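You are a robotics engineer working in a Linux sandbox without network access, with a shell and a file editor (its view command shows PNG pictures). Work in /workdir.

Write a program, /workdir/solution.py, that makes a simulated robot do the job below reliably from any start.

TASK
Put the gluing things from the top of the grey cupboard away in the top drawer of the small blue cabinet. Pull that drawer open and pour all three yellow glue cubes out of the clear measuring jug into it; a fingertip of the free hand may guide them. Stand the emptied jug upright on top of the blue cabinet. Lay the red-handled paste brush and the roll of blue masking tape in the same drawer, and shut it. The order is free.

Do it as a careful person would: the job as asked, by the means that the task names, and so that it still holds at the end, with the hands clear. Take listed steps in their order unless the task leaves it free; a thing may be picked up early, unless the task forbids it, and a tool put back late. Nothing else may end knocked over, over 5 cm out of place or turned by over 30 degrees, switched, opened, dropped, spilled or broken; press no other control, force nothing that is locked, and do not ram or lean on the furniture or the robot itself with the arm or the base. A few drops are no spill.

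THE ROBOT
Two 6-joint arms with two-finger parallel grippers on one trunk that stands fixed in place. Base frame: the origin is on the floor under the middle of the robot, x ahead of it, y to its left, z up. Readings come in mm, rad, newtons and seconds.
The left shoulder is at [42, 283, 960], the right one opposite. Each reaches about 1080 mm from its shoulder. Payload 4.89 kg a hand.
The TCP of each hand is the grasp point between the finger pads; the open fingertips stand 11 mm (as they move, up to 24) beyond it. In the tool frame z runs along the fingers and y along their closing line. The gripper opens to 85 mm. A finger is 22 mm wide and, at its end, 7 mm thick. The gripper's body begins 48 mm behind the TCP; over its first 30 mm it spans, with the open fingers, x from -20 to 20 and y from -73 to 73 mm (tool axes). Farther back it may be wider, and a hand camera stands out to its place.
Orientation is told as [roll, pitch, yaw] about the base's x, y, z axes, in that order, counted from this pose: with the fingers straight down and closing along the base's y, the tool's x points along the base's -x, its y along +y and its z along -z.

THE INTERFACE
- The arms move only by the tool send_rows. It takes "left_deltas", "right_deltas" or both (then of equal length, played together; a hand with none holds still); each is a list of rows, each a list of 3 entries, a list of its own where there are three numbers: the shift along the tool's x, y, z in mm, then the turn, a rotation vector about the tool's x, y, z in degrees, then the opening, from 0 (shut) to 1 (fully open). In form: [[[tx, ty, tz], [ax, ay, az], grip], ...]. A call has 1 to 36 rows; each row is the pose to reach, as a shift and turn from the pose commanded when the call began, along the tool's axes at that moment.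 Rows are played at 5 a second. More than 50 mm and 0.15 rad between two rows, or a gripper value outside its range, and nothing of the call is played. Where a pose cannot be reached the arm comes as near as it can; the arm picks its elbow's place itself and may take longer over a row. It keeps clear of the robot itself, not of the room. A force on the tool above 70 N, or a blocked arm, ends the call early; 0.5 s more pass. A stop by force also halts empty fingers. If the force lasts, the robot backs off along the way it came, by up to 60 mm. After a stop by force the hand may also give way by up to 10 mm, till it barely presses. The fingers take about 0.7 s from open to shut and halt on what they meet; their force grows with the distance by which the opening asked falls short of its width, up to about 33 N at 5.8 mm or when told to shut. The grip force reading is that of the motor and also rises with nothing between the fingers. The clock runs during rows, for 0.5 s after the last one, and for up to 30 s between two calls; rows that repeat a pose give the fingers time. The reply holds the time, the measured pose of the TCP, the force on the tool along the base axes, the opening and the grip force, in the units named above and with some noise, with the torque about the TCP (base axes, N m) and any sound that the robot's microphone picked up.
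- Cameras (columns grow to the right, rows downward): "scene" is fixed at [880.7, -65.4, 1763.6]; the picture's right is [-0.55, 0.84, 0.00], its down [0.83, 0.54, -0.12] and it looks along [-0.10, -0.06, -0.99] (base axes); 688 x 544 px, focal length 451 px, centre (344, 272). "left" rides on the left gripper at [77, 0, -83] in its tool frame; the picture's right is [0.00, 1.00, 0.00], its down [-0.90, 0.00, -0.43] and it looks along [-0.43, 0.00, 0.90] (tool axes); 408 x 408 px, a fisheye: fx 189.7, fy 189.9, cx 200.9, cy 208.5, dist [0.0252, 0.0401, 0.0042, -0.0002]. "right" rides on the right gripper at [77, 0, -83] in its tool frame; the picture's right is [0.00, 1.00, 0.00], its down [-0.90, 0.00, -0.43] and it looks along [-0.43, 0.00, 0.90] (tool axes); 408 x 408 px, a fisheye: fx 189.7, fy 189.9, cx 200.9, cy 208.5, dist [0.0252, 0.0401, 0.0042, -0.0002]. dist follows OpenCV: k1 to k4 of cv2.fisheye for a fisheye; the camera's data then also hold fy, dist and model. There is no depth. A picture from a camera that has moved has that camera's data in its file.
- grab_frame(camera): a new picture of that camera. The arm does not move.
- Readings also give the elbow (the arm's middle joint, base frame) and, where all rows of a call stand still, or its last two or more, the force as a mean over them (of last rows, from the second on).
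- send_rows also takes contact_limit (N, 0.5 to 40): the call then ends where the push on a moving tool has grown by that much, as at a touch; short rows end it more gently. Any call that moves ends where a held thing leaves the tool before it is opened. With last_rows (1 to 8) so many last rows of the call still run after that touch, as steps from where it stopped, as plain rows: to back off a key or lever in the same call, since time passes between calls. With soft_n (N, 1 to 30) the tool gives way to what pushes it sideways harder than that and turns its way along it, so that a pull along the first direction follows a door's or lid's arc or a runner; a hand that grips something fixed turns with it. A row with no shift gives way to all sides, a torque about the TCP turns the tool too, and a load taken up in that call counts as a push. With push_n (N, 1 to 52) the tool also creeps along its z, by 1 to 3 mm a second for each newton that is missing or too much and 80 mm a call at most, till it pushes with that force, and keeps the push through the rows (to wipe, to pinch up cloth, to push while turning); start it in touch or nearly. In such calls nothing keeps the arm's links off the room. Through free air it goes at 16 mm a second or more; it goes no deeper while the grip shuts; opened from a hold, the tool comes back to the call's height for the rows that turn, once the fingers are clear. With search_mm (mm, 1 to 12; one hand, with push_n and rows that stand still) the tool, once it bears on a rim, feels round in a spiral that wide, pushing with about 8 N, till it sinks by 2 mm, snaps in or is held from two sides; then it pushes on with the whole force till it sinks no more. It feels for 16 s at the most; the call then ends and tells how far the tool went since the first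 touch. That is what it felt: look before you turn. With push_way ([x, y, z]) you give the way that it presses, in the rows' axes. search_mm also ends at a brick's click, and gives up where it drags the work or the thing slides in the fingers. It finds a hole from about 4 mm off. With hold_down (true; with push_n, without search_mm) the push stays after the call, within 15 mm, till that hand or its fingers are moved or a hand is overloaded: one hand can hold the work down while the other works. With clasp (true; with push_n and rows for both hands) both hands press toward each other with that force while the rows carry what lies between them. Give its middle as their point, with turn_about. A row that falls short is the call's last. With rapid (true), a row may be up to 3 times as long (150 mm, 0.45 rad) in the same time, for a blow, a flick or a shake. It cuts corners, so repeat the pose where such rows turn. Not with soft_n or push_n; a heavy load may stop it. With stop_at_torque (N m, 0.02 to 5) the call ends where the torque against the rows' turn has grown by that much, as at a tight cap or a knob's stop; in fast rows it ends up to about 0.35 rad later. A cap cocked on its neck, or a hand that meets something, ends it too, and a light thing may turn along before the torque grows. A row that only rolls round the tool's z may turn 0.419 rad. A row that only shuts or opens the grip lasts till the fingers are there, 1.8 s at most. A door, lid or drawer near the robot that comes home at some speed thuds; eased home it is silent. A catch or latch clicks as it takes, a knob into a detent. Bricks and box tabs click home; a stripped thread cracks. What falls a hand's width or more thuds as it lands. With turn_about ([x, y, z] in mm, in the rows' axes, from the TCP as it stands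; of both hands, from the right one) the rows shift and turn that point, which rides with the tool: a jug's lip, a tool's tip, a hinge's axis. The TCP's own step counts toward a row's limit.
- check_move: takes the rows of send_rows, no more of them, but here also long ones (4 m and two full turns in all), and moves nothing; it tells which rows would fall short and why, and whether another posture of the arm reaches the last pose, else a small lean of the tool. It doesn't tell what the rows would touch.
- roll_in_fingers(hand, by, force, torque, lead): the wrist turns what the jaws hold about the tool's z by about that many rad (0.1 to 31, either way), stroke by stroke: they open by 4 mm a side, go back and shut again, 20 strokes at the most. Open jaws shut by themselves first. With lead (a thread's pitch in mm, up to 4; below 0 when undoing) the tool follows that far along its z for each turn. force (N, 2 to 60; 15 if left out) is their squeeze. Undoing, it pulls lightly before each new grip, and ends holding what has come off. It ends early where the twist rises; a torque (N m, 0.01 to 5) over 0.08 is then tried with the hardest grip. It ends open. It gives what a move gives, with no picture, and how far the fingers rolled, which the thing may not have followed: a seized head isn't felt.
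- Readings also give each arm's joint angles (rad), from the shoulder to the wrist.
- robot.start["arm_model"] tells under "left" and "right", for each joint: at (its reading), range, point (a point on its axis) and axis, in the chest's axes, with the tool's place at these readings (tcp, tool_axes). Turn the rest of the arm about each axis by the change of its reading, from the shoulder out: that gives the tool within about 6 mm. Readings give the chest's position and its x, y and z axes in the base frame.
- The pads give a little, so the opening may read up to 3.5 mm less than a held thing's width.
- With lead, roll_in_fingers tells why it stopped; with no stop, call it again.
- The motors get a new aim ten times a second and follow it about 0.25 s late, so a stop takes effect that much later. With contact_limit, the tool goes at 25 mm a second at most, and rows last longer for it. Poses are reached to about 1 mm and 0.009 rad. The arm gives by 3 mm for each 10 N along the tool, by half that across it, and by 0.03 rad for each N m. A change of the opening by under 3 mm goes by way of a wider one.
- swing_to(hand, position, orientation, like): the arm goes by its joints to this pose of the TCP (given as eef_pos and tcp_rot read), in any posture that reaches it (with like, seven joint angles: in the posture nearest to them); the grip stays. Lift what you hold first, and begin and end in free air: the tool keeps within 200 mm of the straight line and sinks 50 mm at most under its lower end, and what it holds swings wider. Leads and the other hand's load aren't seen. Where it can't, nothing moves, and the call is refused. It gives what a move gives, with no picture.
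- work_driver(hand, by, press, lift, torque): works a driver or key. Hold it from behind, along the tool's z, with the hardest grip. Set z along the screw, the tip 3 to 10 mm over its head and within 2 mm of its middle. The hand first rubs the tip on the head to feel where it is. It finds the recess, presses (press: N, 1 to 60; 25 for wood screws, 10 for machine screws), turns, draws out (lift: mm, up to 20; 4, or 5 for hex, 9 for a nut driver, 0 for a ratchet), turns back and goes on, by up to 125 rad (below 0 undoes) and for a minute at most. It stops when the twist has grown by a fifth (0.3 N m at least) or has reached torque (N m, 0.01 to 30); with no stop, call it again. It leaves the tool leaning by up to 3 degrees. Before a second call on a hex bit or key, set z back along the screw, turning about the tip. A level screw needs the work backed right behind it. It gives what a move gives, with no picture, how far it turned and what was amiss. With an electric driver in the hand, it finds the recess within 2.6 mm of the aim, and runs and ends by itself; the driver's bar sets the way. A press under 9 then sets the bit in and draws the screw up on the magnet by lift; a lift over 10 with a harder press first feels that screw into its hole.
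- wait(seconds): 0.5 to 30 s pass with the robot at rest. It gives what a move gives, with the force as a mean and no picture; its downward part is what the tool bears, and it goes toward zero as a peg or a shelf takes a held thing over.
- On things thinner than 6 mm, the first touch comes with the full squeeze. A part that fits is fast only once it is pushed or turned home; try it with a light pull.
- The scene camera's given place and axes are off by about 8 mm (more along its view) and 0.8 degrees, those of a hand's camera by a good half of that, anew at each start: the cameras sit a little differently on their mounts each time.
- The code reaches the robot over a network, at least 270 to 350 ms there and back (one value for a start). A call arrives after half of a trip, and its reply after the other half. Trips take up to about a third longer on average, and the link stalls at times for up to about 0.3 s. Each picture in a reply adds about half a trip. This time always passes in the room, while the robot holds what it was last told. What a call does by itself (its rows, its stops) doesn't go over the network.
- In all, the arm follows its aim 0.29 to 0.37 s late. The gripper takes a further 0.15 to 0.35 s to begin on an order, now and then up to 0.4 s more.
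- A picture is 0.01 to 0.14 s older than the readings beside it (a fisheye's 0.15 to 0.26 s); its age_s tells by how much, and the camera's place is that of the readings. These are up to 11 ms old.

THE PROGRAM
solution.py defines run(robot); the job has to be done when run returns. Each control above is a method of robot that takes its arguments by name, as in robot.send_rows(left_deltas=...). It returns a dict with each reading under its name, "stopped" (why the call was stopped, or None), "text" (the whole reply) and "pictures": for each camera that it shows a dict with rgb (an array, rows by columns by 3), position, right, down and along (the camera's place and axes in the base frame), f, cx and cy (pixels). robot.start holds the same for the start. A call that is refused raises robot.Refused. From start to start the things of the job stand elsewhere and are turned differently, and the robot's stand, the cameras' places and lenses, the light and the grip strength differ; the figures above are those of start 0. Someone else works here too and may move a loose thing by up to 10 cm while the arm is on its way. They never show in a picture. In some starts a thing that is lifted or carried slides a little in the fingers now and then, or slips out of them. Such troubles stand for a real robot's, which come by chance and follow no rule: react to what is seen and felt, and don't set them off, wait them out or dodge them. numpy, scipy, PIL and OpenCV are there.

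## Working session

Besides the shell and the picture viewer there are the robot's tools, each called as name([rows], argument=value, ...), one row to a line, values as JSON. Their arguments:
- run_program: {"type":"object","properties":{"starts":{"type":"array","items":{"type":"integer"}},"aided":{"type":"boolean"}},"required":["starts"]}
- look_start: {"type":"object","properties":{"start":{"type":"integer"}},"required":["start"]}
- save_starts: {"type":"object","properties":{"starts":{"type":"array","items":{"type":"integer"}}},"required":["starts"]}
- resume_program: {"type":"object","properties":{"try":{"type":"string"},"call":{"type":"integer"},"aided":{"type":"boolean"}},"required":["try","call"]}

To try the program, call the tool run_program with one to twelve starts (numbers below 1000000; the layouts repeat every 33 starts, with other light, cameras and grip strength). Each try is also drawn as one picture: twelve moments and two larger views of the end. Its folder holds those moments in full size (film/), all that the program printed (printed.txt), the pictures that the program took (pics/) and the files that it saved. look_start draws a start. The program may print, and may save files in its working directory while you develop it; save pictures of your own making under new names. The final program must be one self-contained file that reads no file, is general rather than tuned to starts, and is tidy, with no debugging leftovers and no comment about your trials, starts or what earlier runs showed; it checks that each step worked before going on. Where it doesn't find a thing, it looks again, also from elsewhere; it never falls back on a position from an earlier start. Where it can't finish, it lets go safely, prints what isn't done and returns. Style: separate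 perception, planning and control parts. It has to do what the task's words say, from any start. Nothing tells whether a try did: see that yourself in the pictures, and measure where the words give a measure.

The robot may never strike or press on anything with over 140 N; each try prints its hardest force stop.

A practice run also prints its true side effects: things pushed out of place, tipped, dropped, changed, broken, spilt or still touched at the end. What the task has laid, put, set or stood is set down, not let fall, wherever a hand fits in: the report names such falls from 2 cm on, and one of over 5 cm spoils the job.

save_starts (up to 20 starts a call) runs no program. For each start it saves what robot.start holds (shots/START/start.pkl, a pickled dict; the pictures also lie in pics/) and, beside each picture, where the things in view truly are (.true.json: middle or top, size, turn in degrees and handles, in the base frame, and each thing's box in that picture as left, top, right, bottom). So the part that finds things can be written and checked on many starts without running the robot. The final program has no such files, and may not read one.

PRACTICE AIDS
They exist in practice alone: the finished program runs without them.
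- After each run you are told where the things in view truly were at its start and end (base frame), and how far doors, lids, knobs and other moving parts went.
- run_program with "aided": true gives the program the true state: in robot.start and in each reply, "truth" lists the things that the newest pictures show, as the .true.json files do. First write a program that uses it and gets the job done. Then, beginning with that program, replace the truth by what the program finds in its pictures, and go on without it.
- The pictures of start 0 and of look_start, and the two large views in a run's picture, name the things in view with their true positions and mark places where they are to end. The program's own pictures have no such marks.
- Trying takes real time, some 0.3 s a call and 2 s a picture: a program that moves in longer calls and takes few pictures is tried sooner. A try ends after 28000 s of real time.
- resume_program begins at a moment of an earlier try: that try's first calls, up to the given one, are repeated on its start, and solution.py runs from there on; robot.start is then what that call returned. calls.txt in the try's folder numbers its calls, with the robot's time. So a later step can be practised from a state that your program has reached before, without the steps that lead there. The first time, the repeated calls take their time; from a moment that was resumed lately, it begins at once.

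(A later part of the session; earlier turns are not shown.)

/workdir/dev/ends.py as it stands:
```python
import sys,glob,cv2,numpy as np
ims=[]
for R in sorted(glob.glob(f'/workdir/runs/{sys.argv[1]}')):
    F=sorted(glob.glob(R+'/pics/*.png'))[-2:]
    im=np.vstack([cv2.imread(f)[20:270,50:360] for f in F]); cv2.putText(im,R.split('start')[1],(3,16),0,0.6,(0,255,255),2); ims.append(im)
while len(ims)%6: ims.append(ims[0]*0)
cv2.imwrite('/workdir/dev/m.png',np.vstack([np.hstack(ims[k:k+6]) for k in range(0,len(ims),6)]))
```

View /workdir/dev/m.png

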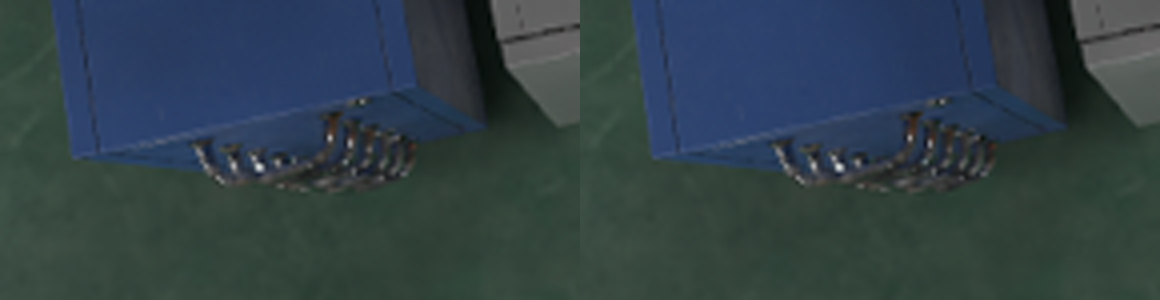

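run_program(starts=[3312,3313,3314,3315,3316,3317,3318,3319,3320,3321,3322])

```text
start 3312: the program ran to its end; ended at 442 s after 117 calls; force stops 0; side effects: none; picture: runs/021_start3312/film.png
truly, at the start (base frame, mm): top drawer middle [813.0, 220.0, 537.0], slid to 0.0 (shut 0.0, open 315.0); measuring jug middle [820.0, -210.0, 872.0], turned -90.0 degrees; jelly glue cube middle [808.0, -175.0, 816.0], turned 90.0 degrees; jelly glue cube middle [808.0, -215.0, 816.0], turned 90.0 degrees; jelly glue cube middle [844.0, -195.0, 816.0], turned 90.0 degrees; drawer cabinet top top [895.0, 220.0, 620.0], turned -90.0 degrees; paste brush middle [805.0, -400.0, 808.0], turned -33.0 degrees; masking tape middle [1031.0, -477.0, 812.0], turned -21.0 degrees
truly, at the end (base frame, mm): top drawer middle [813.0, 220.0, 537.0], slid to -0.0 (shut 0.0, open 315.0); measuring jug middle [872.0, 186.0, 692.0], turned -84.0 degrees; jelly glue cube middle [774.0, 239.0, 527.0], turned 24.0 degrees; jelly glue cube middle [736.0, 274.0, 531.0], turned 173.0 degrees; jelly glue cube middle [776.0, 282.0, 531.0], turned 91.0 degrees; drawer cabinet top top [895.0, 220.0, 620.0], turned -90.0 degrees; masking tape middle [933.0, 193.0, 528.0], turned -39.0 degrees
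truly, parts that move: top drawer slides from 0 (shut) to 315 (open) mm: 0 at the start, 0 to 300.6 on the way, -0 at the end; second drawer slides from 0 (shut) to 315 (open) mm: 0 at the start, 0 to 0 on the way, 0 at the end; third drawer slides from 0 (shut) to 315 (open) mm: 0 at the start, 0 to 0 on the way, 0 at the end; fourth drawer slides from 0 (shut) to 315 (open) mm: 0 at the start, 0 to 0 on the way, 0 at the end; left low cupboard door turns from 0 (shut) to 108 (open) degrees: 0 at the start, 0 to 0 on the way, 0 at the end; fifth drawer slides from 0 (shut) to 315 (open) mm: 0 at the start, 0 to 0 on the way, 0 at the end; right low cupboard door turns from 0 (shut) to 108 (open) degrees: 0 at the start, 0 to 0 on the way, 0 at the end
The job is done.

start 3313: the program ran to its end; ended at 434 s after 117 calls; force stops 0; side effects: none; picture: runs/021_start3313/film.png
truly, at the start (base frame, mm): top drawer middle [863.0, -30.0, 537.0], slid to 0.0 (shut 0.0, open 315.0); measuring jug middle [836.0, -415.0, 872.0], turned -90.0 degrees; jelly glue cube middle [824.0, -380.0, 816.0], turned 90.0 degrees; jelly glue cube middle [824.0, -420.0, 816.0], turned 90.0 degrees; jelly glue cube middle [860.0, -400.0, 816.0], turned 90.0 degrees; drawer cabinet top top [945.0, -30.0, 620.0], turned -90.0 degrees; paste brush middle [969.0, -709.0, 808.0], turned -177.0 degrees; masking tape middle [1056.0, -356.0, 812.0], turned -1.0 degrees
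truly, at the end (base frame, mm): top drawer middle [863.0, -30.0, 537.0], slid to -0.0 (shut 0.0, open 315.0); measuring jug middle [942.0, -45.0, 692.0], turned -107.0 degrees; drawer cabinet top top [945.0, -30.0, 620.0], turned -90.0 degrees
truly, parts that move: top drawer slides from 0 (shut) to 315 (open) mm: 0 at the start, 0 to 296.8 on the way, -0 at the end; second drawer slides from 0 (shut) to 315 (open) mm: 0 at the start, 0 to 0 on the way, 0 at the end; third drawer slides from 0 (shut) to 315 (open) mm: 0 at the start, 0 to 0 on the way, 0 at the end; fourth drawer slides from 0 (shut) to 315 (open) mm: 0 at the start, 0 to 0 on the way, 0 at the end; left low cupboard door turns from 0 (shut) to 108 (open) degrees: 0 at the start, 0 to 0 on the way, 0 at the end; fifth drawer slides from 0 (shut) to 315 (open) mm: 0 at the start, 0 to 0 on the way, 0 at the end
The job is done.

start 3314: the program ran to its end; ended at 515 s after 141 calls; force stops 0; side effects: none; picture: runs/021_start3314/film.png
truly, at the start (base frame, mm): top drawer middle [813.0, 120.0, 537.0], slid to 0.0 (shut 0.0, open 315.0); measuring jug middle [757.0, -264.0, 872.0], turned -90.0 degrees; jelly glue cube middle [745.0, -230.0, 816.0], turned 90.0 degrees; jelly glue cube middle [745.0, -270.0, 816.0], turned 90.0 degrees; jelly glue cube middle [781.0, -250.0, 816.0], turned 90.0 degrees; drawer cabinet top top [895.0, 120.0, 620.0], turned -90.0 degrees; paste brush middle [861.0, -612.0, 808.0], turned 0.0 degrees; masking tape middle [964.0, -481.0, 812.0], turned 127.0 degrees
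truly, at the end (base frame, mm): top drawer middle [813.0, 120.0, 537.0], slid to -0.0 (shut 0.0, open 315.0); measuring jug middle [888.0, 131.0, 692.0], turned -102.0 degrees; drawer cabinet top top [895.0, 120.0, 620.0], turned -90.0 degrees
truly, parts that move: top drawer slides from 0 (shut) to 315 (open) mm: 0 at the start, 0 to 296.8 on the way, -0 at the end; second drawer slides from 0 (shut) to 315 (open) mm: 0 at the start, 0 to 0 on the way, 0 at the end; third drawer slides from 0 (shut) to 315 (open) mm: 0 at the start, 0 to 0 on the way, 0 at the end; fourth drawer slides from 0 (shut) to 315 (open) mm: 0 at the start, 0 to 0 on the way, 0 at the end; left low cupboard door turns from 0 (shut) to 108 (open) degrees: 0 at the start, 0 to 0 on the way, 0 at the end; fifth drawer slides from 0 (shut) to 315 (open) mm: 0 at the start, 0 to 0 on the way, 0 at the end; right low cupboard door turns from 0 (shut) to 108 (open) degrees: 0 at the start, 0 to 0 on the way, 0 at the end
Setback: the right arm did not get there: stopped in row 4 (right hand): the held thing left the tool; the commanded pose is now the measured one.
The job is done.

start 3315: the program ran to its end; ended at 547 s after 131 calls; force stops 0; side effects: none; picture: runs/021_start3315/film.png
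truly, at the start (base frame, mm): top drawer middle [962.0, 370.0, 537.0], slid to 0.0 (shut 0.0, open 315.0); measuring jug middle [970.0, 23.0, 872.0], turned -90.0 degrees; jelly glue cube middle [958.0, 57.0, 816.0], turned 90.0 degrees; jelly glue cube middle [958.0, 17.0, 816.0], turned 90.0 degrees; jelly glue cube middle [994.0, 37.0, 816.0], turned 90.0 degrees; drawer cabinet top top [1045.0, 370.0, 620.0], turned -90.0 degrees; paste brush middle [1041.0, -350.0, 808.0], turned 0.0 degrees; masking tape middle [1098.0, -208.0, 812.0], turned 20.0 degrees
truly, at the end (base frame, mm): top drawer middle [962.0, 370.0, 537.0], slid to -0.0 (shut 0.0, open 315.0); measuring jug middle [1032.0, 365.0, 692.0], turned -129.0 degrees; drawer cabinet top top [1045.0, 370.0, 620.0], turned -90.0 degrees
truly, parts that move: top drawer slides from 0 (shut) to 315 (open) mm: 0 at the start, 0 to 300.9 on the way, -0 at the end; second drawer slides from 0 (shut) to 315 (open) mm: 0 at the start, 0 to 0 on the way, 0 at the end; third drawer slides from 0 (shut) to 315 (open) mm: 0 at the start, 0 to 0 on the way, 0 at the end; fourth drawer slides from 0 (shut) to 315 (open) mm: 0 at the start, 0 to 0 on the way, 0 at the end; left low cupboard door turns from 0 (shut) to 108 (open) degrees: 0 at the start, 0 to 0 on the way, 0 at the end; fifth drawer slides from 0 (shut) to 315 (open) mm: 0 at the start, 0 to 0 on the way, 0 at the end
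The job is done.

start 3316: the program ran to its end; ended at 474 s after 118 calls; force stops 0; side effects: none; picture: runs/021_start3316/film.png
truly, at the start (base frame, mm): top drawer middle [913.0, 320.0, 537.0], slid to 0.0 (shut 0.0, open 315.0); measuring jug middle [920.0, 2.0, 872.0], turned -90.0 degrees; jelly glue cube middle [908.0, 37.0, 816.0], turned 90.0 degrees; jelly glue cube middle [908.0, -3.0, 816.0], turned 90.0 degrees; jelly glue cube middle [944.0, 17.0, 816.0], turned 90.0 degrees; drawer cabinet top top [995.0, 320.0, 620.0], turned -90.0 degrees; paste brush middle [868.0, -291.0, 808.0], turned -86.0 degrees; masking tape middle [1037.0, -341.0, 812.0], turned 44.0 degrees
truly, at the end (base frame, mm): top drawer middle [913.0, 320.0, 537.0], slid to -0.0 (shut 0.0, open 315.0); measuring jug middle [990.0, 306.0, 692.0], turned -109.0 degrees; drawer cabinet top top [995.0, 320.0, 620.0], turned -90.0 degrees
truly, parts that move: top drawer slides from 0 (shut) to 315 (open) mm: 0 at the start, 0 to 296.7 on the way, -0 at the end; second drawer slides from 0 (shut) to 315 (open) mm: 0 at the start, 0 to 0 on the way, 0 at the end; third drawer slides from 0 (shut) to 315 (open) mm: 0 at the start, 0 to 0 on the way, 0 at the end; fourth drawer slides from 0 (shut) to 315 (open) mm: 0 at the start, 0 to 0 on the way, 0 at the end; left low cupboard door turns from 0 (shut) to 108 (open) degrees: 0 at the start, 0 to 0 on the way, 0 at the end; fifth drawer slides from 0 (shut) to 315 (open) mm: 0 at the start, 0 to 0 on the way, 0 at the end
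The job is done.

start 3317: the program ran to its end; ended at 440 s after 116 calls; force stops 0; side effects: none; picture: runs/021_start3317/film.png
truly, at the start (base frame, mm): top drawer middle [863.0, 220.0, 537.0], slid to 0.0 (shut 0.0, open 315.0); measuring jug middle [870.0, -124.0, 872.0], turned -90.0 degrees; jelly glue cube middle [858.0, -89.0, 816.0], turned 90.0 degrees; jelly glue cube middle [858.0, -129.0, 816.0], turned 90.0 degrees; jelly glue cube middle [894.0, -109.0, 816.0], turned 90.0 degrees; drawer cabinet top top [945.0, 220.0, 620.0], turned -90.0 degrees; paste brush middle [782.0, -592.0, 808.0], turned 76.0 degrees; masking tape middle [848.0, -380.0, 812.0], turned -122.0 degrees
truly, at the end (base frame, mm): top drawer middle [863.0, 220.0, 537.0], slid to -0.0 (shut 0.0, open 315.0); measuring jug middle [899.0, 185.0, 692.0], turned -83.0 degrees; jelly glue cube middle [785.0, 257.0, 531.0], turned 158.0 degrees; jelly glue cube middle [816.0, 297.0, 527.0], turned -166.0 degrees; jelly glue cube middle [912.0, 243.0, 527.0], turned -12.0 degrees; drawer cabinet top top [945.0, 220.0, 620.0], turned -90.0 degrees
truly, parts that move: top drawer slides from 0 (shut) to 315 (open) mm: 0 at the start, 0 to 297.1 on the way, -0 at the end; second drawer slides from 0 (shut) to 315 (open) mm: 0 at the start, 0 to 0 on the way, 0 at the end; third drawer slides from 0 (shut) to 315 (open) mm: 0 at the start, 0 to 0 on the way, 0 at the end; fourth drawer slides from 0 (shut) to 315 (open) mm: 0 at the start, 0 to 0 on the way, 0 at the end; left low cupboard door turns from 0 (shut) to 108 (open) degrees: 0 at the start, 0 to 0 on the way, 0 at the end; fifth drawer slides from 0 (shut) to 315 (open) mm: 0 at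 the start, 0 to 0 on the way, 0 at the end; right low cupboard door turns from 0 (shut) to 108 (open) degrees: 0 at the start, 0 to 0 on the way, 0 at the end
The job is done.

start 3318: the program ran to its end; ended at 457 s after 120 calls; force stops 0; side effects: none; picture: runs/021_start3318/film.png
truly, at the start (base frame, mm): top drawer middle [763.0, 70.0, 537.0], slid to 0.0 (shut 0.0, open 315.0); measuring jug middle [770.0, -360.0, 872.0], turned -90.0 degrees; jelly glue cube middle [758.0, -326.0, 816.0], turned 90.0 degrees; jelly glue cube middle [758.0, -366.0, 816.0], turned 90.0 degrees; jelly glue cube middle [794.0, -346.0, 816.0], turned 90.0 degrees; drawer cabinet top top [845.0, 70.0, 620.0], turned -90.0 degrees; paste brush middle [832.0, -609.0, 808.0], turned -60.0 degrees; masking tape middle [975.0, -392.0, 812.0], turned -2.0 degrees
truly, at the end (base frame, mm): top drawer middle [763.0, 70.0, 537.0], slid to -0.0 (shut 0.0, open 315.0); measuring jug middle [838.0, 76.0, 692.0], turned -90.0 degrees; jelly glue cube middle [717.0, 106.0, 531.0], turned -173.0 degrees; jelly glue cube middle [773.0, 139.0, 527.0], turned 69.0 degrees; jelly glue cube middle [735.0, 141.0, 527.0], turned 161.0 degrees; drawer cabinet top top [845.0, 70.0, 620.0], turned -90.0 degrees
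truly, parts that move: top drawer slides from 0 (shut) to 315 (open) mm: 0 at the start, 0 to 299 on the way, -0 at the end; second drawer slides from 0 (shut) to 315 (open) mm: 0 at the start, 0 to 0 on the way, 0 at the end; third drawer slides from 0 (shut) to 315 (open) mm: 0 at the start, 0 to 0 on the way, 0 at the end; fourth drawer slides from 0 (shut) to 315 (open) mm: 0 at the start, 0 to 0 on the way, 0 at the end; left low cupboard door turns from 0 (shut) to 108 (open) degrees: 0 at the start, 0 to 0 on the way, 0 at the end; fifth drawer slides from 0 (shut) to 315 (open) mm: 0 at the start, 0 to 0 on the way, 0 at the end
The job is done.

start 3319: the program ran to its end; ended at 416 s after 114 calls; force stops 0; side effects: none; picture: runs/021_start3319/film.png
truly, at the start (base frame, mm): top drawer middle [763.0, -30.0, 537.0], slid to 0.0 (shut 0.0, open 315.0); measuring jug middle [821.0, -414.0, 872.0], turned -90.0 degrees; jelly glue cube middle [809.0, -380.0, 816.0], turned 90.0 degrees; jelly glue cube middle [809.0, -420.0, 816.0], turned 90.0 degrees; jelly glue cube middle [845.0, -400.0, 816.0], turned 90.0 degrees; drawer cabinet top top [845.0, -30.0, 620.0], turned -90.0 degrees; paste brush middle [790.0, -858.0, 808.0], turned -80.0 degrees; masking tape middle [972.0, -504.0, 812.0], turned -4.0 degrees
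truly, at the end (base frame, mm): top drawer middle [763.0, -30.0, 537.0], slid to -0.0 (shut 0.0, open 315.0); measuring jug middle [841.0, -42.0, 692.0], turned -106.0 degrees; drawer cabinet top top [845.0, -30.0, 620.0], turned -90.0 degrees
truly, parts that move: top drawer slides from 0 (shut) to 315 (open) mm: 0 at the start, 0 to 301.3 on the way, -0 at the end; second drawer slides from 0 (shut) to 315 (open) mm: 0 at the start, 0 to 0 on the way, 0 at the end; third drawer slides from 0 (shut) to 315 (open) mm: 0 at the start, 0 to 0 on the way, 0 at the end; fourth drawer slides from 0 (shut) to 315 (open) mm: 0 at the start, 0 to 0 on the way, 0 at the end; left low cupboard door turns from 0 (shut) to 108 (open) degrees: 0 at the start, 0 to 0 on the way, 0 at the end; fifth drawer slides from 0 (shut) to 315 (open) mm: 0 at the start, 0 to 0 on the way, 0 at the end; right low cupboard door turns from 0 (shut) to 108 (open) degrees: 0 at the start, 0 to 0 on the way, 0 at the end
The job is done.

start 3320: the program ran to its end; ended at 477 s after 124 calls; force stops 0; side effects: none; picture: runs/021_start3320/film.png
truly, at the start (base frame, mm): top drawer middle [763.0, 220.0, 537.0], slid to 0.0 (shut 0.0, open 315.0); measuring jug middle [770.0, -112.0, 872.0], turned -90.0 degrees; jelly glue cube middle [758.0, -77.0, 816.0], turned 90.0 degrees; jelly glue cube middle [758.0, -117.0, 816.0], turned 90.0 degrees; jelly glue cube middle [794.0, -97.0, 816.0], turned 90.0 degrees; drawer cabinet top top [845.0, 220.0, 620.0], turned -90.0 degrees; paste brush middle [811.0, -449.0, 808.0], turned -36.0 degrees; masking tape middle [971.0, -262.0, 812.0], turned 127.0 degrees
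truly, at the end (base frame, mm): top drawer middle [763.0, 220.0, 537.0], slid to -0.0 (shut 0.0, open 315.0); measuring jug middle [821.0, 202.0, 692.0], turned -100.0 degrees; drawer cabinet top top [845.0, 220.0, 620.0], turned -90.0 degrees
truly, parts that move: top drawer slides from 0 (shut) to 315 (open) mm: 0 at the start, 0 to 297.4 on the way, -0 at the end; second drawer slides from 0 (shut) to 315 (open) mm: 0 at the start, 0 to 0 on the way, 0 at the end; third drawer slides from 0 (shut) to 315 (open) mm: 0 at the start, 0 to 0 on the way, 0 at the end; fourth drawer slides from 0 (shut) to 315 (open) mm: 0 at the start, 0 to 0 on the way, 0 at the end; left low cupboard door turns from 0 (shut) to 108 (open) degrees: 0 at the start, 0 to 0 on the way, 0 at the end; fifth drawer slides from 0 (shut) to 315 (open) mm: 0 at the start, 0 to 0 on the way, 0 at the end
The job is done.

start 3321: the program ran to its end; ended at 442 s after 119 calls; force stops 0; side effects: none; picture: runs/021_start3321/film.png
truly, at the start (base frame, mm): top drawer middle [863.0, 270.0, 537.0], slid to 0.0 (shut 0.0, open 315.0); measuring jug middle [809.0, -115.0, 872.0], turned -90.0 degrees; jelly glue cube middle [797.0, -80.0, 816.0], turned 90.0 degrees; jelly glue cube middle [797.0, -120.0, 816.0], turned 90.0 degrees; jelly glue cube middle [833.0, -100.0, 816.0], turned 90.0 degrees; drawer cabinet top top [945.0, 270.0, 620.0], turned -90.0 degrees; paste brush middle [834.0, -320.0, 808.0], turned -169.0 degrees; masking tape middle [1049.0, -424.0, 812.0], turned -94.0 degrees
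truly, at the end (base frame, mm): top drawer middle [863.0, 270.0, 537.0], slid to -0.0 (shut 0.0, open 315.0); measuring jug middle [940.0, 257.0, 692.0], turned -107.0 degrees; jelly glue cube middle [1001.0, 301.0, 531.0], turned 3.0 degrees; jelly glue cube middle [1032.0, 342.0, 531.0], turned 178.0 degrees; jelly glue cube middle [1004.0, 259.0, 531.0], turned 6.0 degrees; drawer cabinet top top [945.0, 270.0, 620.0], turned -90.0 degrees
truly, parts that move: top drawer slides from 0 (shut) to 315 (open) mm: 0 at the start, 0 to 300.2 on the way, -0 at the end; second drawer slides from 0 (shut) to 315 (open) mm: 0 at the start, 0 to 0 on the way, 0 at the end; third drawer slides from 0 (shut) to 315 (open) mm: 0 at the start, 0 to 0 on the way, 0 at the end; fourth drawer slides from 0 (shut) to 315 (open) mm: 0 at the start, 0 to 0 on the way, 0 at the end; left low cupboard door turns from 0 (shut) to 108 (open) degrees: 0 at the start, 0 to 0 on the way, 0 at the end; fifth drawer slides from 0 (shut) to 315 (open) mm: 0 at the start, 0 to 0 on the way, 0 at the end; right low cupboard door turns from 0 (shut) to 108 (open) degrees: 0 at the start, 0 to 0 on the way, 0 at the end
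The job is done.

start 3322: the program ran to its end; ended at 465 s after 125 calls; force stops 0; side effects: none; picture: runs/021_start3322/film.png
truly, at the start (base frame, mm): top drawer middle [813.0, 170.0, 537.0], slid to 0.0 (shut 0.0, open 315.0); measuring jug middle [820.0, -170.0, 872.0], turned -90.0 degrees; jelly glue cube middle [808.0, -135.0, 816.0], turned 90.0 degrees; jelly glue cube middle [808.0, -175.0, 816.0], turned 90.0 degrees; jelly glue cube middle [844.0, -155.0, 816.0], turned 90.0 degrees; drawer cabinet top top [895.0, 170.0, 620.0], turned -90.0 degrees; paste brush middle [775.0, -424.0, 808.0], turned 4.0 degrees; masking tape middle [980.0, -259.0, 812.0], turned -151.0 degrees
truly, at the end (base frame, mm): top drawer middle [813.0, 170.0, 537.0], slid to -0.0 (shut 0.0, open 315.0); measuring jug middle [900.0, 157.0, 692.0], turned -82.0 degrees; drawer cabinet top top [895.0, 170.0, 620.0], turned -90.0 degrees
truly, parts that move: top drawer slides from 0 (shut) to 315 (open) mm: 0 at the start, 0 to 298.2 on the way, -0 at the end; second drawer slides from 0 (shut) to 315 (open) mm: 0 at the start, 0 to 0 on the way, 0 at the end; third drawer slides from 0 (shut) to 315 (open) mm: 0 at the start, 0 to 0 on the way, 0 at the end; fourth drawer slides from 0 (shut) to 315 (open) mm: 0 at the start, 0 to 0 on the way, 0 at the end; left low cupboard door turns from 0 (shut) to 108 (open) degrees: 0 at the start, 0 to 0 on the way, 0 at the end; fifth drawer slides from 0 (shut) to 315 (open) mm: 0 at the start, 0 to 0 on the way, 0 at the end
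The job is done.
```

```bash
cd /workdir; python3 dev/ends.py '021*'
```

```text
(no output)
```

View /workdir/dev/m.png

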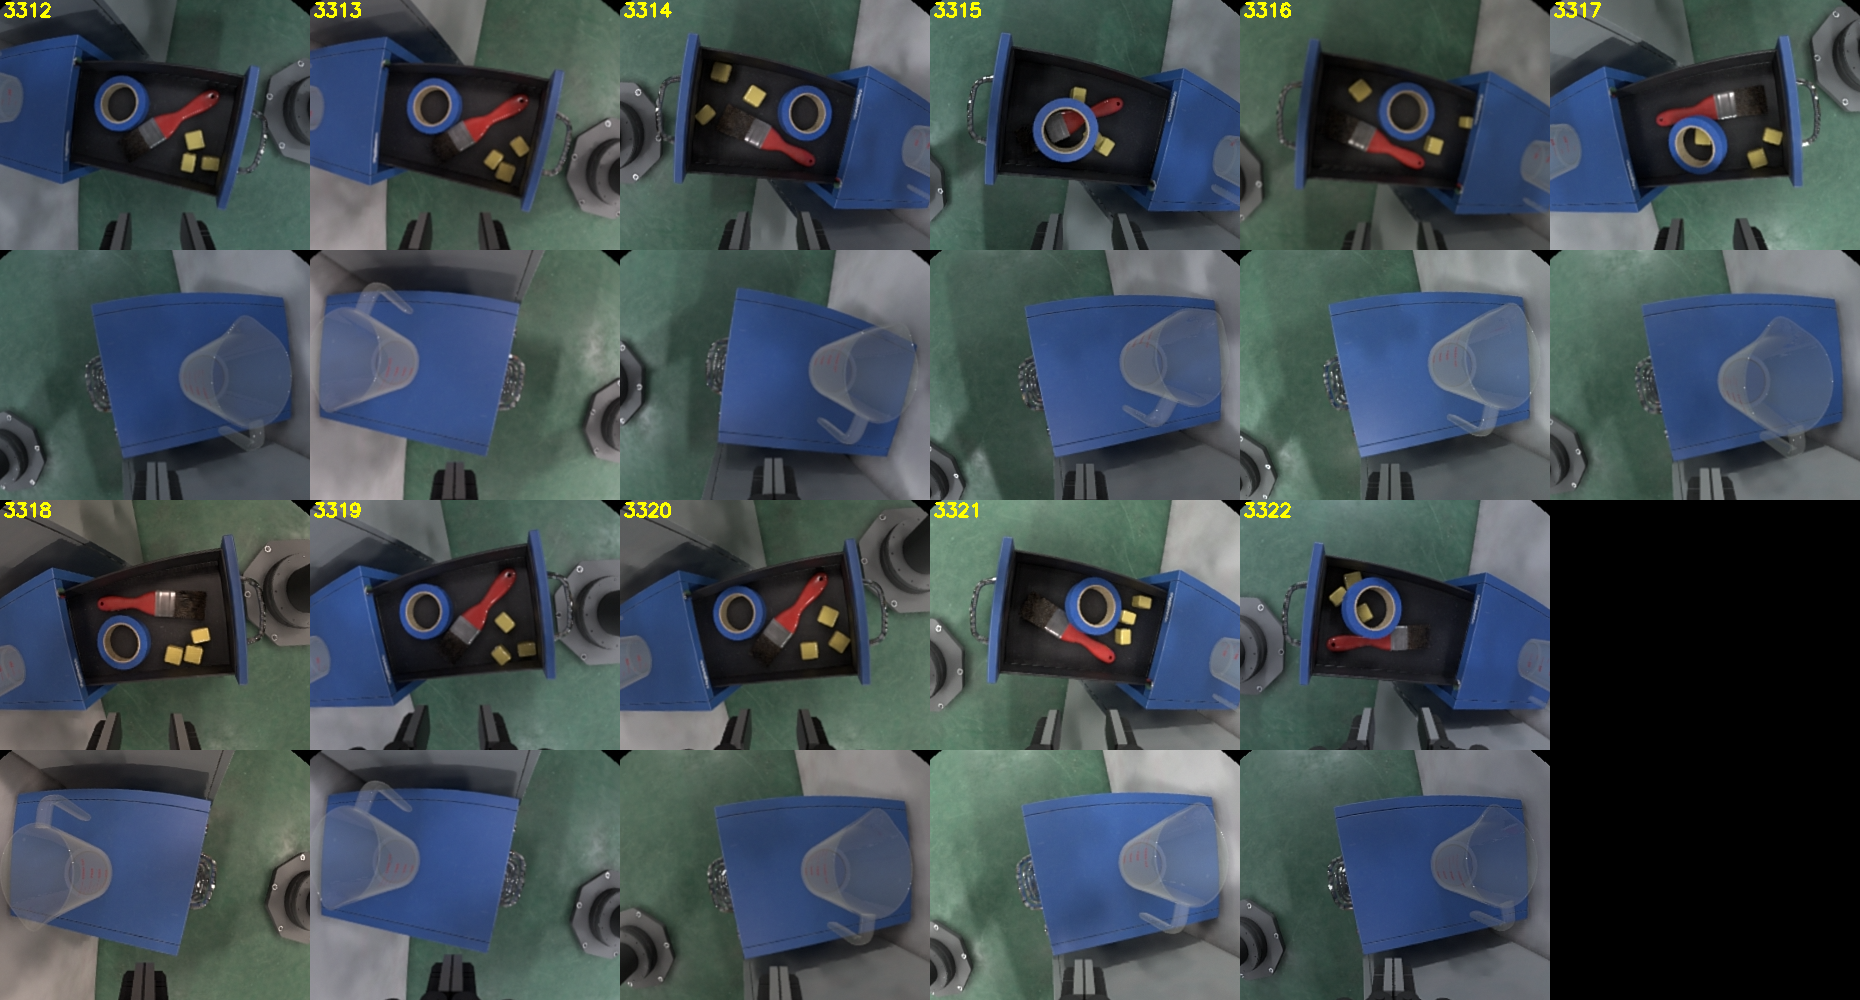

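run_program(starts=[3323,3324,3325,3326,3327,3328,3329,3330,3331,3332,777003,912345])

```text
start 3323: the program ran to its end; ended at 424 s after 115 calls; force stops 0; side effects: none; picture: runs/022_start3323/film.png
truly, at the start (base frame, mm): top drawer middle [813.0, 220.0, 537.0], slid to 0.0 (shut 0.0, open 315.0); measuring jug middle [772.0, -165.0, 872.0], turned -90.0 degrees; jelly glue cube middle [760.0, -130.0, 816.0], turned 90.0 degrees; jelly glue cube middle [760.0, -170.0, 816.0], turned 90.0 degrees; jelly glue cube middle [796.0, -150.0, 816.0], turned 90.0 degrees; drawer cabinet top top [895.0, 220.0, 620.0], turned -90.0 degrees; paste brush middle [860.0, -511.0, 808.0], turned 11.0 degrees; masking tape middle [910.0, -287.0, 812.0], turned -173.0 degrees
truly, at the end (base frame, mm): top drawer middle [813.0, 220.0, 537.0], slid to -0.0 (shut 0.0, open 315.0); measuring jug middle [872.0, 183.0, 692.0], turned -85.0 degrees; jelly glue cube middle [800.0, 265.0, 531.0], turned -15.0 degrees; jelly glue cube middle [743.0, 224.0, 527.0], turned 134.0 degrees; jelly glue cube middle [750.0, 286.0, 531.0], turned -156.0 degrees; drawer cabinet top top [895.0, 220.0, 620.0], turned -90.0 degrees
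truly, parts that move: top drawer slides from 0 (shut) to 315 (open) mm: 0 at the start, 0 to 297.5 on the way, -0 at the end; second drawer slides from 0 (shut) to 315 (open) mm: 0 at the start, 0 to 0 on the way, 0 at the end; third drawer slides from 0 (shut) to 315 (open) mm: 0 at the start, 0 to 0 on the way, 0 at the end; fourth drawer slides from 0 (shut) to 315 (open) mm: 0 at the start, 0 to 0 on the way, 0 at the end; left low cupboard door turns from 0 (shut) to 108 (open) degrees: 0 at the start, 0 to 0 on the way, 0 at the end; fifth drawer slides from 0 (shut) to 315 (open) mm: 0 at the start, 0 to 0 on the way, 0 at the end; right low cupboard door turns from 0 (shut) to 108 (open) degrees: 0 at the start, 0 to 0 on the way, 0 at the end
The job is done.

start 3324: the program ran to its end; ended at 543 s after 139 calls; force stops 0; side effects: none; picture: runs/022_start3324/film.png
truly, at the start (base frame, mm): top drawer middle [663.0, 170.0, 537.0], slid to 0.0 (shut 0.0, open 315.0); measuring jug middle [670.0, -178.0, 872.0], turned -90.0 degrees; jelly glue cube middle [658.0, -143.0, 816.0], turned 90.0 degrees; jelly glue cube middle [658.0, -183.0, 816.0], turned 90.0 degrees; jelly glue cube middle [694.0, -163.0, 816.0], turned 90.0 degrees; drawer cabinet top top [745.0, 170.0, 620.0], turned -90.0 degrees; paste brush middle [625.0, -374.0, 808.0], turned 31.0 degrees; masking tape middle [841.0, -157.0, 812.0], turned 136.0 degrees
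truly, at the end (base frame, mm): top drawer middle [663.0, 170.0, 537.0], slid to -0.0 (shut 0.0, open 315.0); measuring jug middle [734.0, 180.0, 692.0], turned 147.0 degrees; jelly glue cube middle [609.0, 178.0, 531.0], turned -7.0 degrees; jelly glue cube middle [613.0, 112.0, 531.0], turned 14.0 degrees; jelly glue cube middle [581.0, 191.0, 531.0], turned -98.0 degrees; drawer cabinet top top [745.0, 170.0, 620.0], turned -90.0 degrees; paste brush middle [728.0, 212.0, 524.0], turned -18.0 degrees; masking tape middle [687.0, 133.0, 528.0], turned -153.0 degrees
truly, parts that move: top drawer slides from 0 (shut) to 315 (open) mm: 0 at the start, 0 to 305.6 on the way, -0 at the end; second drawer slides from 0 (shut) to 315 (open) mm: 0 at the start, 0 to 0 on the way, 0 at the end; third drawer slides from 0 (shut) to 315 (open) mm: 0 at the start, 0 to 0 on the way, 0 at the end; fourth drawer slides from 0 (shut) to 315 (open) mm: 0 at the start, 0 to 0 on the way, 0 at the end; fifth drawer slides from 0 (shut) to 315 (open) mm: 0 at the start, 0 to 0 on the way, 0 at the end; left low cupboard door turns from 0 (shut) to 108 (open) degrees: 0 at the start, 0 to 0 on the way, 0 at the end
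The job is done.

start 3325: the program ran to its end; ended at 440 s after 123 calls; force stops 0; side effects: none; picture: runs/022_start3325/film.png
truly, at the start (base frame, mm): top drawer middle [765.0, -455.0, 537.0], slid to 0.0 (shut 0.0, open 315.0); measuring jug middle [527.0, -760.0, 872.0], turned -135.0 degrees; jelly glue cube middle [543.0, -727.0, 816.0], turned 45.0 degrees; jelly glue cube middle [515.0, -755.0, 816.0], turned 45.0 degrees; jelly glue cube middle [554.0, -767.0, 816.0], turned 45.0 degrees; drawer cabinet top top [824.0, -513.0, 620.0], turned -135.0 degrees; paste brush middle [370.0, -825.0, 808.0], turned -29.0 degrees; masking tape middle [471.0, -1040.0, 812.0], turned -101.0 degrees
truly, at the end (base frame, mm): top drawer middle [765.0, -455.0, 537.0], slid to -0.0 (shut 0.0, open 315.0); measuring jug middle [812.0, -521.0, 692.0], turned -128.0 degrees; jelly glue cube middle [713.0, -409.0, 527.0], turned -43.0 degrees; jelly glue cube middle [767.0, -347.0, 527.0], turned -146.0 degrees; jelly glue cube middle [793.0, -430.0, 531.0], turned -103.0 degrees; drawer cabinet top top [824.0, -513.0, 620.0], turned -135.0 degrees
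truly, parts that move: top drawer slides from 0 (shut) to 315 (open) mm: 0 at the start, 0 to 299.5 on the way, -0 at the end; second drawer slides from 0 (shut) to 315 (open) mm: 0 at the start, 0 to 0 on the way, 0 at the end; third drawer slides from 0 (shut) to 315 (open) mm: 0 at the start, 0 to 0 on the way, 0 at the end; fourth drawer slides from 0 (shut) to 315 (open) mm: 0 at the start, 0 to 0 on the way, 0 at the end; left low cupboard door turns from 0 (shut) to 108 (open) degrees: 0 at the start, 0 to 0 on the way, 0 at the end; fifth drawer slides from 0 (shut) to 315 (open) mm: 0 at the start, 0 to 0 on the way, 0 at the end
Setback: the right arm did not get there: stopped in row 20 (right hand): the held thing left the tool; the commanded pose is now the measured one.
The job is done.

start 3326: the program ran to its end; ended at 479 s after 119 calls; force stops 0; side effects: none; picture: runs/022_start3326/film.png
truly, at the start (base frame, mm): top drawer middle [631.0, 306.0, 537.0], slid to 0.0 (shut 0.0, open 315.0); measuring jug middle [886.0, 62.0, 872.0], turned -45.0 degrees; jelly glue cube middle [853.0, 78.0, 816.0], turned 135.0 degrees; jelly glue cube middle [881.0, 49.0, 816.0], turned 135.0 degrees; jelly glue cube middle [892.0, 89.0, 816.0], turned 135.0 degrees; drawer cabinet top top [689.0, 364.0, 620.0], turned -45.0 degrees; paste brush middle [1029.0, -111.0, 808.0], turned -180.0 degrees; masking tape middle [995.0, 241.0, 812.0], turned 178.0 degrees
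truly, at the end (base frame, mm): top drawer middle [631.0, 306.0, 537.0], slid to -0.0 (shut 0.0, open 315.0); measuring jug middle [697.0, 350.0, 692.0], turned -54.0 degrees; drawer cabinet top top [689.0, 364.0, 620.0], turned -45.0 degrees
truly, parts that move: top drawer slides from 0 (shut) to 315 (open) mm: 0 at the start, 0 to 301.3 on the way, -0 at the end; second drawer slides from 0 (shut) to 315 (open) mm: 0 at the start, 0 to 0 on the way, 0 at the end; third drawer slides from 0 (shut) to 315 (open) mm: 0 at the start, 0 to 0 on the way, 0 at the end; left low cupboard door turns from 0 (shut) to 108 (open) degrees: 0 at the start, 0 to 0 on the way, 0 at the end; fourth drawer slides from 0 (shut) to 315 (open) mm: 0 at the start, 0 to 0 on the way, 0 at the end; fifth drawer slides from 0 (shut) to 315 (open) mm: 0 at the start, 0 to 0 on the way, 0 at the end
The job is done.

start 3327: the program ran to its end; ended at 479 s after 128 calls; force stops 0; side effects: none; picture: runs/022_start3327/film.png
truly, at the start (base frame, mm): top drawer middle [713.0, 120.0, 537.0], slid to 0.0 (shut 0.0, open 315.0); measuring jug middle [795.0, -265.0, 872.0], turned -90.0 degrees; jelly glue cube middle [783.0, -230.0, 816.0], turned 90.0 degrees; jelly glue cube middle [783.0, -270.0, 816.0], turned 90.0 degrees; jelly glue cube middle [819.0, -250.0, 816.0], turned 90.0 degrees; drawer cabinet top top [795.0, 120.0, 620.0], turned -90.0 degrees; paste brush middle [745.0, -589.0, 808.0], turned -13.0 degrees; masking tape middle [915.0, -438.0, 812.0], turned 73.0 degrees
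truly, at the end (base frame, mm): top drawer middle [713.0, 120.0, 537.0], slid to -0.0 (shut 0.0, open 315.0); measuring jug middle [767.0, 125.0, 692.0], turned -94.0 degrees; drawer cabinet top top [795.0, 120.0, 620.0], turned -90.0 degrees
truly, parts that move: top drawer slides from 0 (shut) to 315 (open) mm: 0 at the start, 0 to 306.9 on the way, -0 at the end; second drawer slides from 0 (shut) to 315 (open) mm: 0 at the start, 0 to 0 on the way, 0 at the end; third drawer slides from 0 (shut) to 315 (open) mm: 0 at the start, 0 to 0 on the way, 0 at the end; fourth drawer slides from 0 (shut) to 315 (open) mm: 0 at the start, 0 to 0 on the way, 0 at the end; left low cupboard door turns from 0 (shut) to 108 (open) degrees: 0 at the start, 0 to 0 on the way, 0 at the end; fifth drawer slides from 0 (shut) to 315 (open) mm: 0 at the start, 0 to 0 on the way, 0 at the end; right low cupboard door turns from 0 (shut) to 108 (open) degrees: 0 at the start, 0 to 0 on the way, 0 at the end
The job is done.

start 3328: the program ran to its end; ended at 556 s after 149 calls; force stops 0; side effects: none; picture: runs/022_start3328/film.png
truly, at the start (base frame, mm): top drawer middle [913.0, 320.0, 537.0], slid to 0.0 (shut 0.0, open 315.0); measuring jug middle [920.0, -104.0, 872.0], turned -90.0 degrees; jelly glue cube middle [908.0, -69.0, 816.0], turned 90.0 degrees; jelly glue cube middle [908.0, -109.0, 816.0], turned 90.0 degrees; jelly glue cube middle [944.0, -89.0, 816.0], turned 90.0 degrees; drawer cabinet top top [995.0, 320.0, 620.0], turned -90.0 degrees; paste brush middle [906.0, -455.0, 808.0], turned -177.0 degrees; masking tape middle [1083.0, -331.0, 812.0], turned 163.0 degrees
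truly, at the end (base frame, mm): top drawer middle [913.0, 320.0, 537.0], slid to -0.0 (shut 0.0, open 315.0); measuring jug middle [988.0, 307.0, 692.0], turned -103.0 degrees; drawer cabinet top top [995.0, 320.0, 620.0], turned -90.0 degrees
truly, parts that move: top drawer slides from 0 (shut) to 315 (open) mm: 0 at the start, 0 to 295.9 on the way, -0 at the end; second drawer slides from 0 (shut) to 315 (open) mm: 0 at the start, 0 to 0 on the way, 0 at the end; third drawer slides from 0 (shut) to 315 (open) mm: 0 at the start, 0 to 0 on the way, 0 at the end; fourth drawer slides from 0 (shut) to 315 (open) mm: 0 at the start, 0 to 0 on the way, 0 at the end; left low cupboard door turns from 0 (shut) to 108 (open) degrees: 0 at the start, 0 to 0 on the way, 0 at the end; fifth drawer slides from 0 (shut) to 315 (open) mm: 0 at the start, 0 to 0 on the way, 0 at the end; right low cupboard door turns from 0 (shut) to 108 (open) degrees: 0 at the start, 0 to 0 on the way, 0 at the end
Setback: the right arm did not get there: stopped in row 21 (right hand): the held thing left the tool; the commanded pose is now the measured one.
The job is done.

start 3329: the program ran to its end; ended at 490 s after 128 calls; force stops 0; side effects: none; picture: runs/022_start3329/film.png
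truly, at the start (base frame, mm): top drawer middle [813.0, 170.0, 537.0], slid to 0.0 (shut 0.0, open 315.0); measuring jug middle [820.0, -172.0, 872.0], turned -90.0 degrees; jelly glue cube middle [808.0, -137.0, 816.0], turned 90.0 degrees; jelly glue cube middle [808.0, -177.0, 816.0], turned 90.0 degrees; jelly glue cube middle [844.0, -157.0, 816.0], turned 90.0 degrees; drawer cabinet top top [895.0, 170.0, 620.0], turned -90.0 degrees; paste brush middle [802.0, -403.0, 808.0], turned -97.0 degrees; masking tape middle [966.0, -370.0, 812.0], turned -163.0 degrees
truly, at the end (base frame, mm): top drawer middle [813.0, 170.0, 537.0], slid to -0.0 (shut 0.0, open 315.0); measuring jug middle [898.0, 157.0, 692.0], turned -85.0 degrees; drawer cabinet top top [895.0, 170.0, 620.0], turned -90.0 degrees
truly, parts that move: top drawer slides from 0 (shut) to 315 (open) mm: 0 at the start, 0 to 292.9 on the way, -0 at the end; second drawer slides from 0 (shut) to 315 (open) mm: 0 at the start, 0 to 0 on the way, 0 at the end; third drawer slides from 0 (shut) to 315 (open) mm: 0 at the start, 0 to 0 on the way, 0 at the end; fourth drawer slides from 0 (shut) to 315 (open) mm: 0 at the start, 0 to 0 on the way, 0 at the end; left low cupboard door turns from 0 (shut) to 108 (open) degrees: 0 at the start, 0 to 0 on the way, 0 at the end; fifth drawer slides from 0 (shut) to 315 (open) mm: 0 at the start, 0 to 0 on the way, 0 at the end
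The job is done.

start 3330: the program ran to its end; ended at 462 s after 119 calls; force stops 0; side effects: none; picture: runs/022_start3330/film.png
truly, at the start (base frame, mm): top drawer middle [763.0, 370.0, 537.0], slid to 0.0 (shut 0.0, open 315.0); measuring jug middle [770.0, -71.0, 872.0], turned -90.0 degrees; jelly glue cube middle [758.0, -36.0, 816.0], turned 90.0 degrees; jelly glue cube middle [758.0, -76.0, 816.0], turned 90.0 degrees; jelly glue cube middle [794.0, -56.0, 816.0], turned 90.0 degrees; drawer cabinet top top [845.0, 370.0, 620.0], turned -90.0 degrees; paste brush middle [689.0, -330.0, 808.0], turned 80.0 degrees; masking tape middle [880.0, -383.0, 812.0], turned 15.0 degrees
truly, at the end (base frame, mm): top drawer middle [763.0, 370.0, 537.0], slid to -0.0 (shut 0.0, open 315.0); measuring jug middle [838.0, 359.0, 692.0], turned -120.0 degrees
truly, parts that move: top drawer slides from 0 (shut) to 315 (open) mm: 0 at the start, 0 to 298.9 on the way, -0 at the end; second drawer slides from 0 (shut) to 315 (open) mm: 0 at the start, 0 to 0 on the way, 0 at the end; third drawer slides from 0 (shut) to 315 (open) mm: 0 at the start, 0 to 0 on the way, 0 at the end; left low cupboard door turns from 0 (shut) to 108 (open) degrees: 0 at the start, 0 to 0 on the way, 0 at the end; fourth drawer slides from 0 (shut) to 315 (open) mm: 0 at the start, 0 to 0 on the way, 0 at the end; fifth drawer slides from 0 (shut) to 315 (open) mm: 0 at the start, 0 to 0 on the way, 0 at the end; right low cupboard door turns from 0 (shut) to 108 (open) degrees: 0 at the start, 0 to 0 on the way, 0 at the end
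The job is done.

start 3331: the program ran to its end; ended at 509 s after 144 calls; force stops 0; side effects: none; picture: runs/022_start3331/film.png
truly, at the start (base frame, mm): top drawer middle [730.0, -348.0, 537.0], slid to 0.0 (shut 0.0, open 315.0); measuring jug middle [484.0, -646.0, 872.0], turned -135.0 degrees; jelly glue cube middle [500.0, -613.0, 816.0], turned 45.0 degrees; jelly glue cube middle [472.0, -641.0, 816.0], turned 45.0 degrees; jelly glue cube middle [511.0, -653.0, 816.0], turned 45.0 degrees; drawer cabinet top top [788.0, -407.0, 620.0], turned -135.0 degrees; paste brush middle [257.0, -789.0, 808.0], turned 113.0 degrees; masking tape middle [595.0, -788.0, 812.0], turned -99.0 degrees
truly, at the end (base frame, mm): top drawer middle [730.0, -348.0, 537.0], slid to -0.0 (shut 0.0, open 315.0); measuring jug middle [795.0, -389.0, 692.0], turned 70.0 degrees; jelly glue cube middle [876.0, -396.0, 527.0], turned 55.0 degrees; jelly glue cube middle [900.0, -505.0, 531.0], turned -45.0 degrees; jelly glue cube middle [784.0, -501.0, 531.0], turned -132.0 degrees; drawer cabinet top top [788.0, -407.0, 620.0], turned -135.0 degrees; paste brush middle [782.0, -346.0, 524.0], turned -62.0 degrees; masking tape middle [692.0, -349.0, 528.0], turned -99.0 degrees
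truly, parts that move: top drawer slides from 0 (shut) to 315 (open) mm: 0 at the start, 0 to 297.4 on the way, -0 at the end; second drawer slides from 0 (shut) to 315 (open) mm: 0 at the start, 0 to 0 on the way, 0 at the end; third drawer slides from 0 (shut) to 315 (open) mm: 0 at the start, 0 to 0 on the way, 0 at the end; fourth drawer slides from 0 (shut) to 315 (open) mm: 0 at the start, 0 to 0 on the way, 0 at the end; left low cupboard door turns from 0 (shut) to 108 (open) degrees: 0 at the start, 0 to 0 on the way, 0 at the end; fifth drawer slides from 0 (shut) to 315 (open) mm: 0 at the start, 0 to 0 on the way, 0 at the end; right low cupboard door turns from 0 (shut) to 108 (open) degrees: 0 at the start, 0 to 0 on the way, 0 at the end
Setback: the tape is not rightly in the fingers.
The job is done.

start 3332: the program ran to its end; ended at 442 s after 116 calls; force stops 0; side effects: none; picture: runs/022_start3332/film.png
truly, at the start (base frame, mm): top drawer middle [863.0, 220.0, 537.0], slid to 0.0 (shut 0.0, open 315.0); measuring jug middle [835.0, -165.0, 872.0], turned -90.0 degrees; jelly glue cube middle [823.0, -130.0, 816.0], turned 90.0 degrees; jelly glue cube middle [823.0, -170.0, 816.0], turned 90.0 degrees; jelly glue cube middle [859.0, -150.0, 816.0], turned 90.0 degrees; drawer cabinet top top [945.0, 220.0, 620.0], turned -90.0 degrees; paste brush middle [1011.0, -462.0, 808.0], turned -153.0 degrees; masking tape middle [1035.0, -198.0, 812.0], turned -130.0 degrees
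truly, at the end (base frame, mm): top drawer middle [863.0, 220.0, 537.0], slid to -0.0 (shut 0.0, open 315.0); measuring jug middle [898.0, 185.0, 692.0], turned -81.0 degrees; jelly glue cube middle [798.0, 231.0, 531.0], turned -173.0 degrees; jelly glue cube middle [804.0, 297.0, 531.0], turned 86.0 degrees; jelly glue cube middle [871.0, 290.0, 531.0], turned 4.0 degrees; drawer cabinet top top [945.0, 220.0, 620.0], turned -90.0 degrees; paste brush middle [887.0, 217.0, 524.0], turned -138.0 degrees; masking tape middle [973.0, 193.0, 528.0], turned -172.0 degrees
truly, parts that move: top drawer slides from 0 (shut) to 315 (open) mm: 0 at the start, 0 to 302.6 on the way, -0 at the end; second drawer slides from 0 (shut) to 315 (open) mm: 0 at the start, 0 to 0 on the way, 0 at the end; third drawer slides from 0 (shut) to 315 (open) mm: 0 at the start, 0 to 0 on the way, 0 at the end; fourth drawer slides from 0 (shut) to 315 (open) mm: 0 at the start, 0 to 0 on the way, 0 at the end; left low cupboard door turns from 0 (shut) to 108 (open) degrees: 0 at the start, 0 to 0 on the way, 0 at the end; fifth drawer slides from 0 (shut) to 315 (open) mm: 0 at the start, 0 to 0 on the way, 0 at the end
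The job is done.

start 777003: the program ran to its end; ended at 469 s after 127 calls; force stops 0; side effects: none; picture: runs/022_start777003/film.png
truly, at the start (base frame, mm): top drawer middle [763.0, 70.0, 537.0], slid to 0.0 (shut 0.0, open 315.0); measuring jug middle [770.0, -361.0, 872.0], turned -90.0 degrees; jelly glue cube middle [758.0, -326.0, 816.0], turned 90.0 degrees; jelly glue cube middle [758.0, -366.0, 816.0], turned 90.0 degrees; jelly glue cube middle [794.0, -346.0, 816.0], turned 90.0 degrees; drawer cabinet top top [845.0, 70.0, 620.0], turned -90.0 degrees; paste brush middle [832.0, -609.0, 808.0], turned -60.0 degrees; masking tape middle [975.0, -392.0, 812.0], turned -2.0 degrees
truly, at the end (base frame, mm): top drawer middle [763.0, 70.0, 537.0], slid to -0.0 (shut 0.0, open 315.0); measuring jug middle [844.0, 77.0, 692.0], turned -96.0 degrees; drawer cabinet top top [845.0, 70.0, 620.0], turned -90.0 degrees
truly, parts that move: top drawer slides from 0 (shut) to 315 (open) mm: 0 at the start, 0 to 298.2 on the way, -0 at the end; second drawer slides from 0 (shut) to 315 (open) mm: 0 at the start, 0 to 0 on the way, 0 at the end; third drawer slides from 0 (shut) to 315 (open) mm: 0 at the start, 0 to 0 on the way, 0 at the end; fourth drawer slides from 0 (shut) to 315 (open) mm: 0 at the start, 0 to 0 on the way, 0 at the end; left low cupboard door turns from 0 (shut) to 108 (open) degrees: 0 at the start, 0 to 0 on the way, 0 at the end; fifth drawer slides from 0 (shut) to 315 (open) mm: 0 at the start, 0 to 0 on the way, 0 at the end
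The job is done.

start 912345: the program ran to its end; ended at 491 s after 128 calls; force stops 0; side effects: none; picture: runs/022_start912345/film.png
truly, at the start (base frame, mm): top drawer middle [713.0, 120.0, 537.0], slid to 0.0 (shut 0.0, open 315.0); measuring jug middle [795.0, -265.0, 872.0], turned -90.0 degrees; jelly glue cube middle [783.0, -230.0, 816.0], turned 90.0 degrees; jelly glue cube middle [783.0, -270.0, 816.0], turned 90.0 degrees; jelly glue cube middle [819.0, -250.0, 816.0], turned 90.0 degrees; drawer cabinet top top [795.0, 120.0, 620.0], turned -90.0 degrees; paste brush middle [745.0, -589.0, 808.0], turned -13.0 degrees; masking tape middle [915.0, -438.0, 812.0], turned 73.0 degrees
truly, at the end (base frame, mm): top drawer middle [713.0, 120.0, 537.0], slid to -0.0 (shut 0.0, open 315.0); measuring jug middle [767.0, 128.0, 692.0], turned -96.0 degrees; drawer cabinet top top [795.0, 120.0, 620.0], turned -90.0 degrees
truly, parts that move: top drawer slides from 0 (shut) to 315 (open) mm: 0 at the start, 0 to 305.8 on the way, -0 at the end; second drawer slides from 0 (shut) to 315 (open) mm: 0 at the start, 0 to 0 on the way, 0 at the end; third drawer slides from 0 (shut) to 315 (open) mm: 0 at the start, 0 to 0 on the way, 0 at the end; fourth drawer slides from 0 (shut) to 315 (open) mm: 0 at the start, 0 to 0 on the way, 0 at the end; left low cupboard door turns from 0 (shut) to 108 (open) degrees: 0 at the start, 0 to 0 on the way, 0 at the end; fifth drawer slides from 0 (shut) to 315 (open) mm: 0 at the start, 0 to 0 on the way, 0 at the end; right low cupboard door turns from 0 (shut) to 108 (open) degrees: 0 at the start, 0 to 0 on the way, 0 at the end
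The job is done.
```

```bash
cd /workdir; python3 dev/ends.py '022*'
```

```text
(no output)
```

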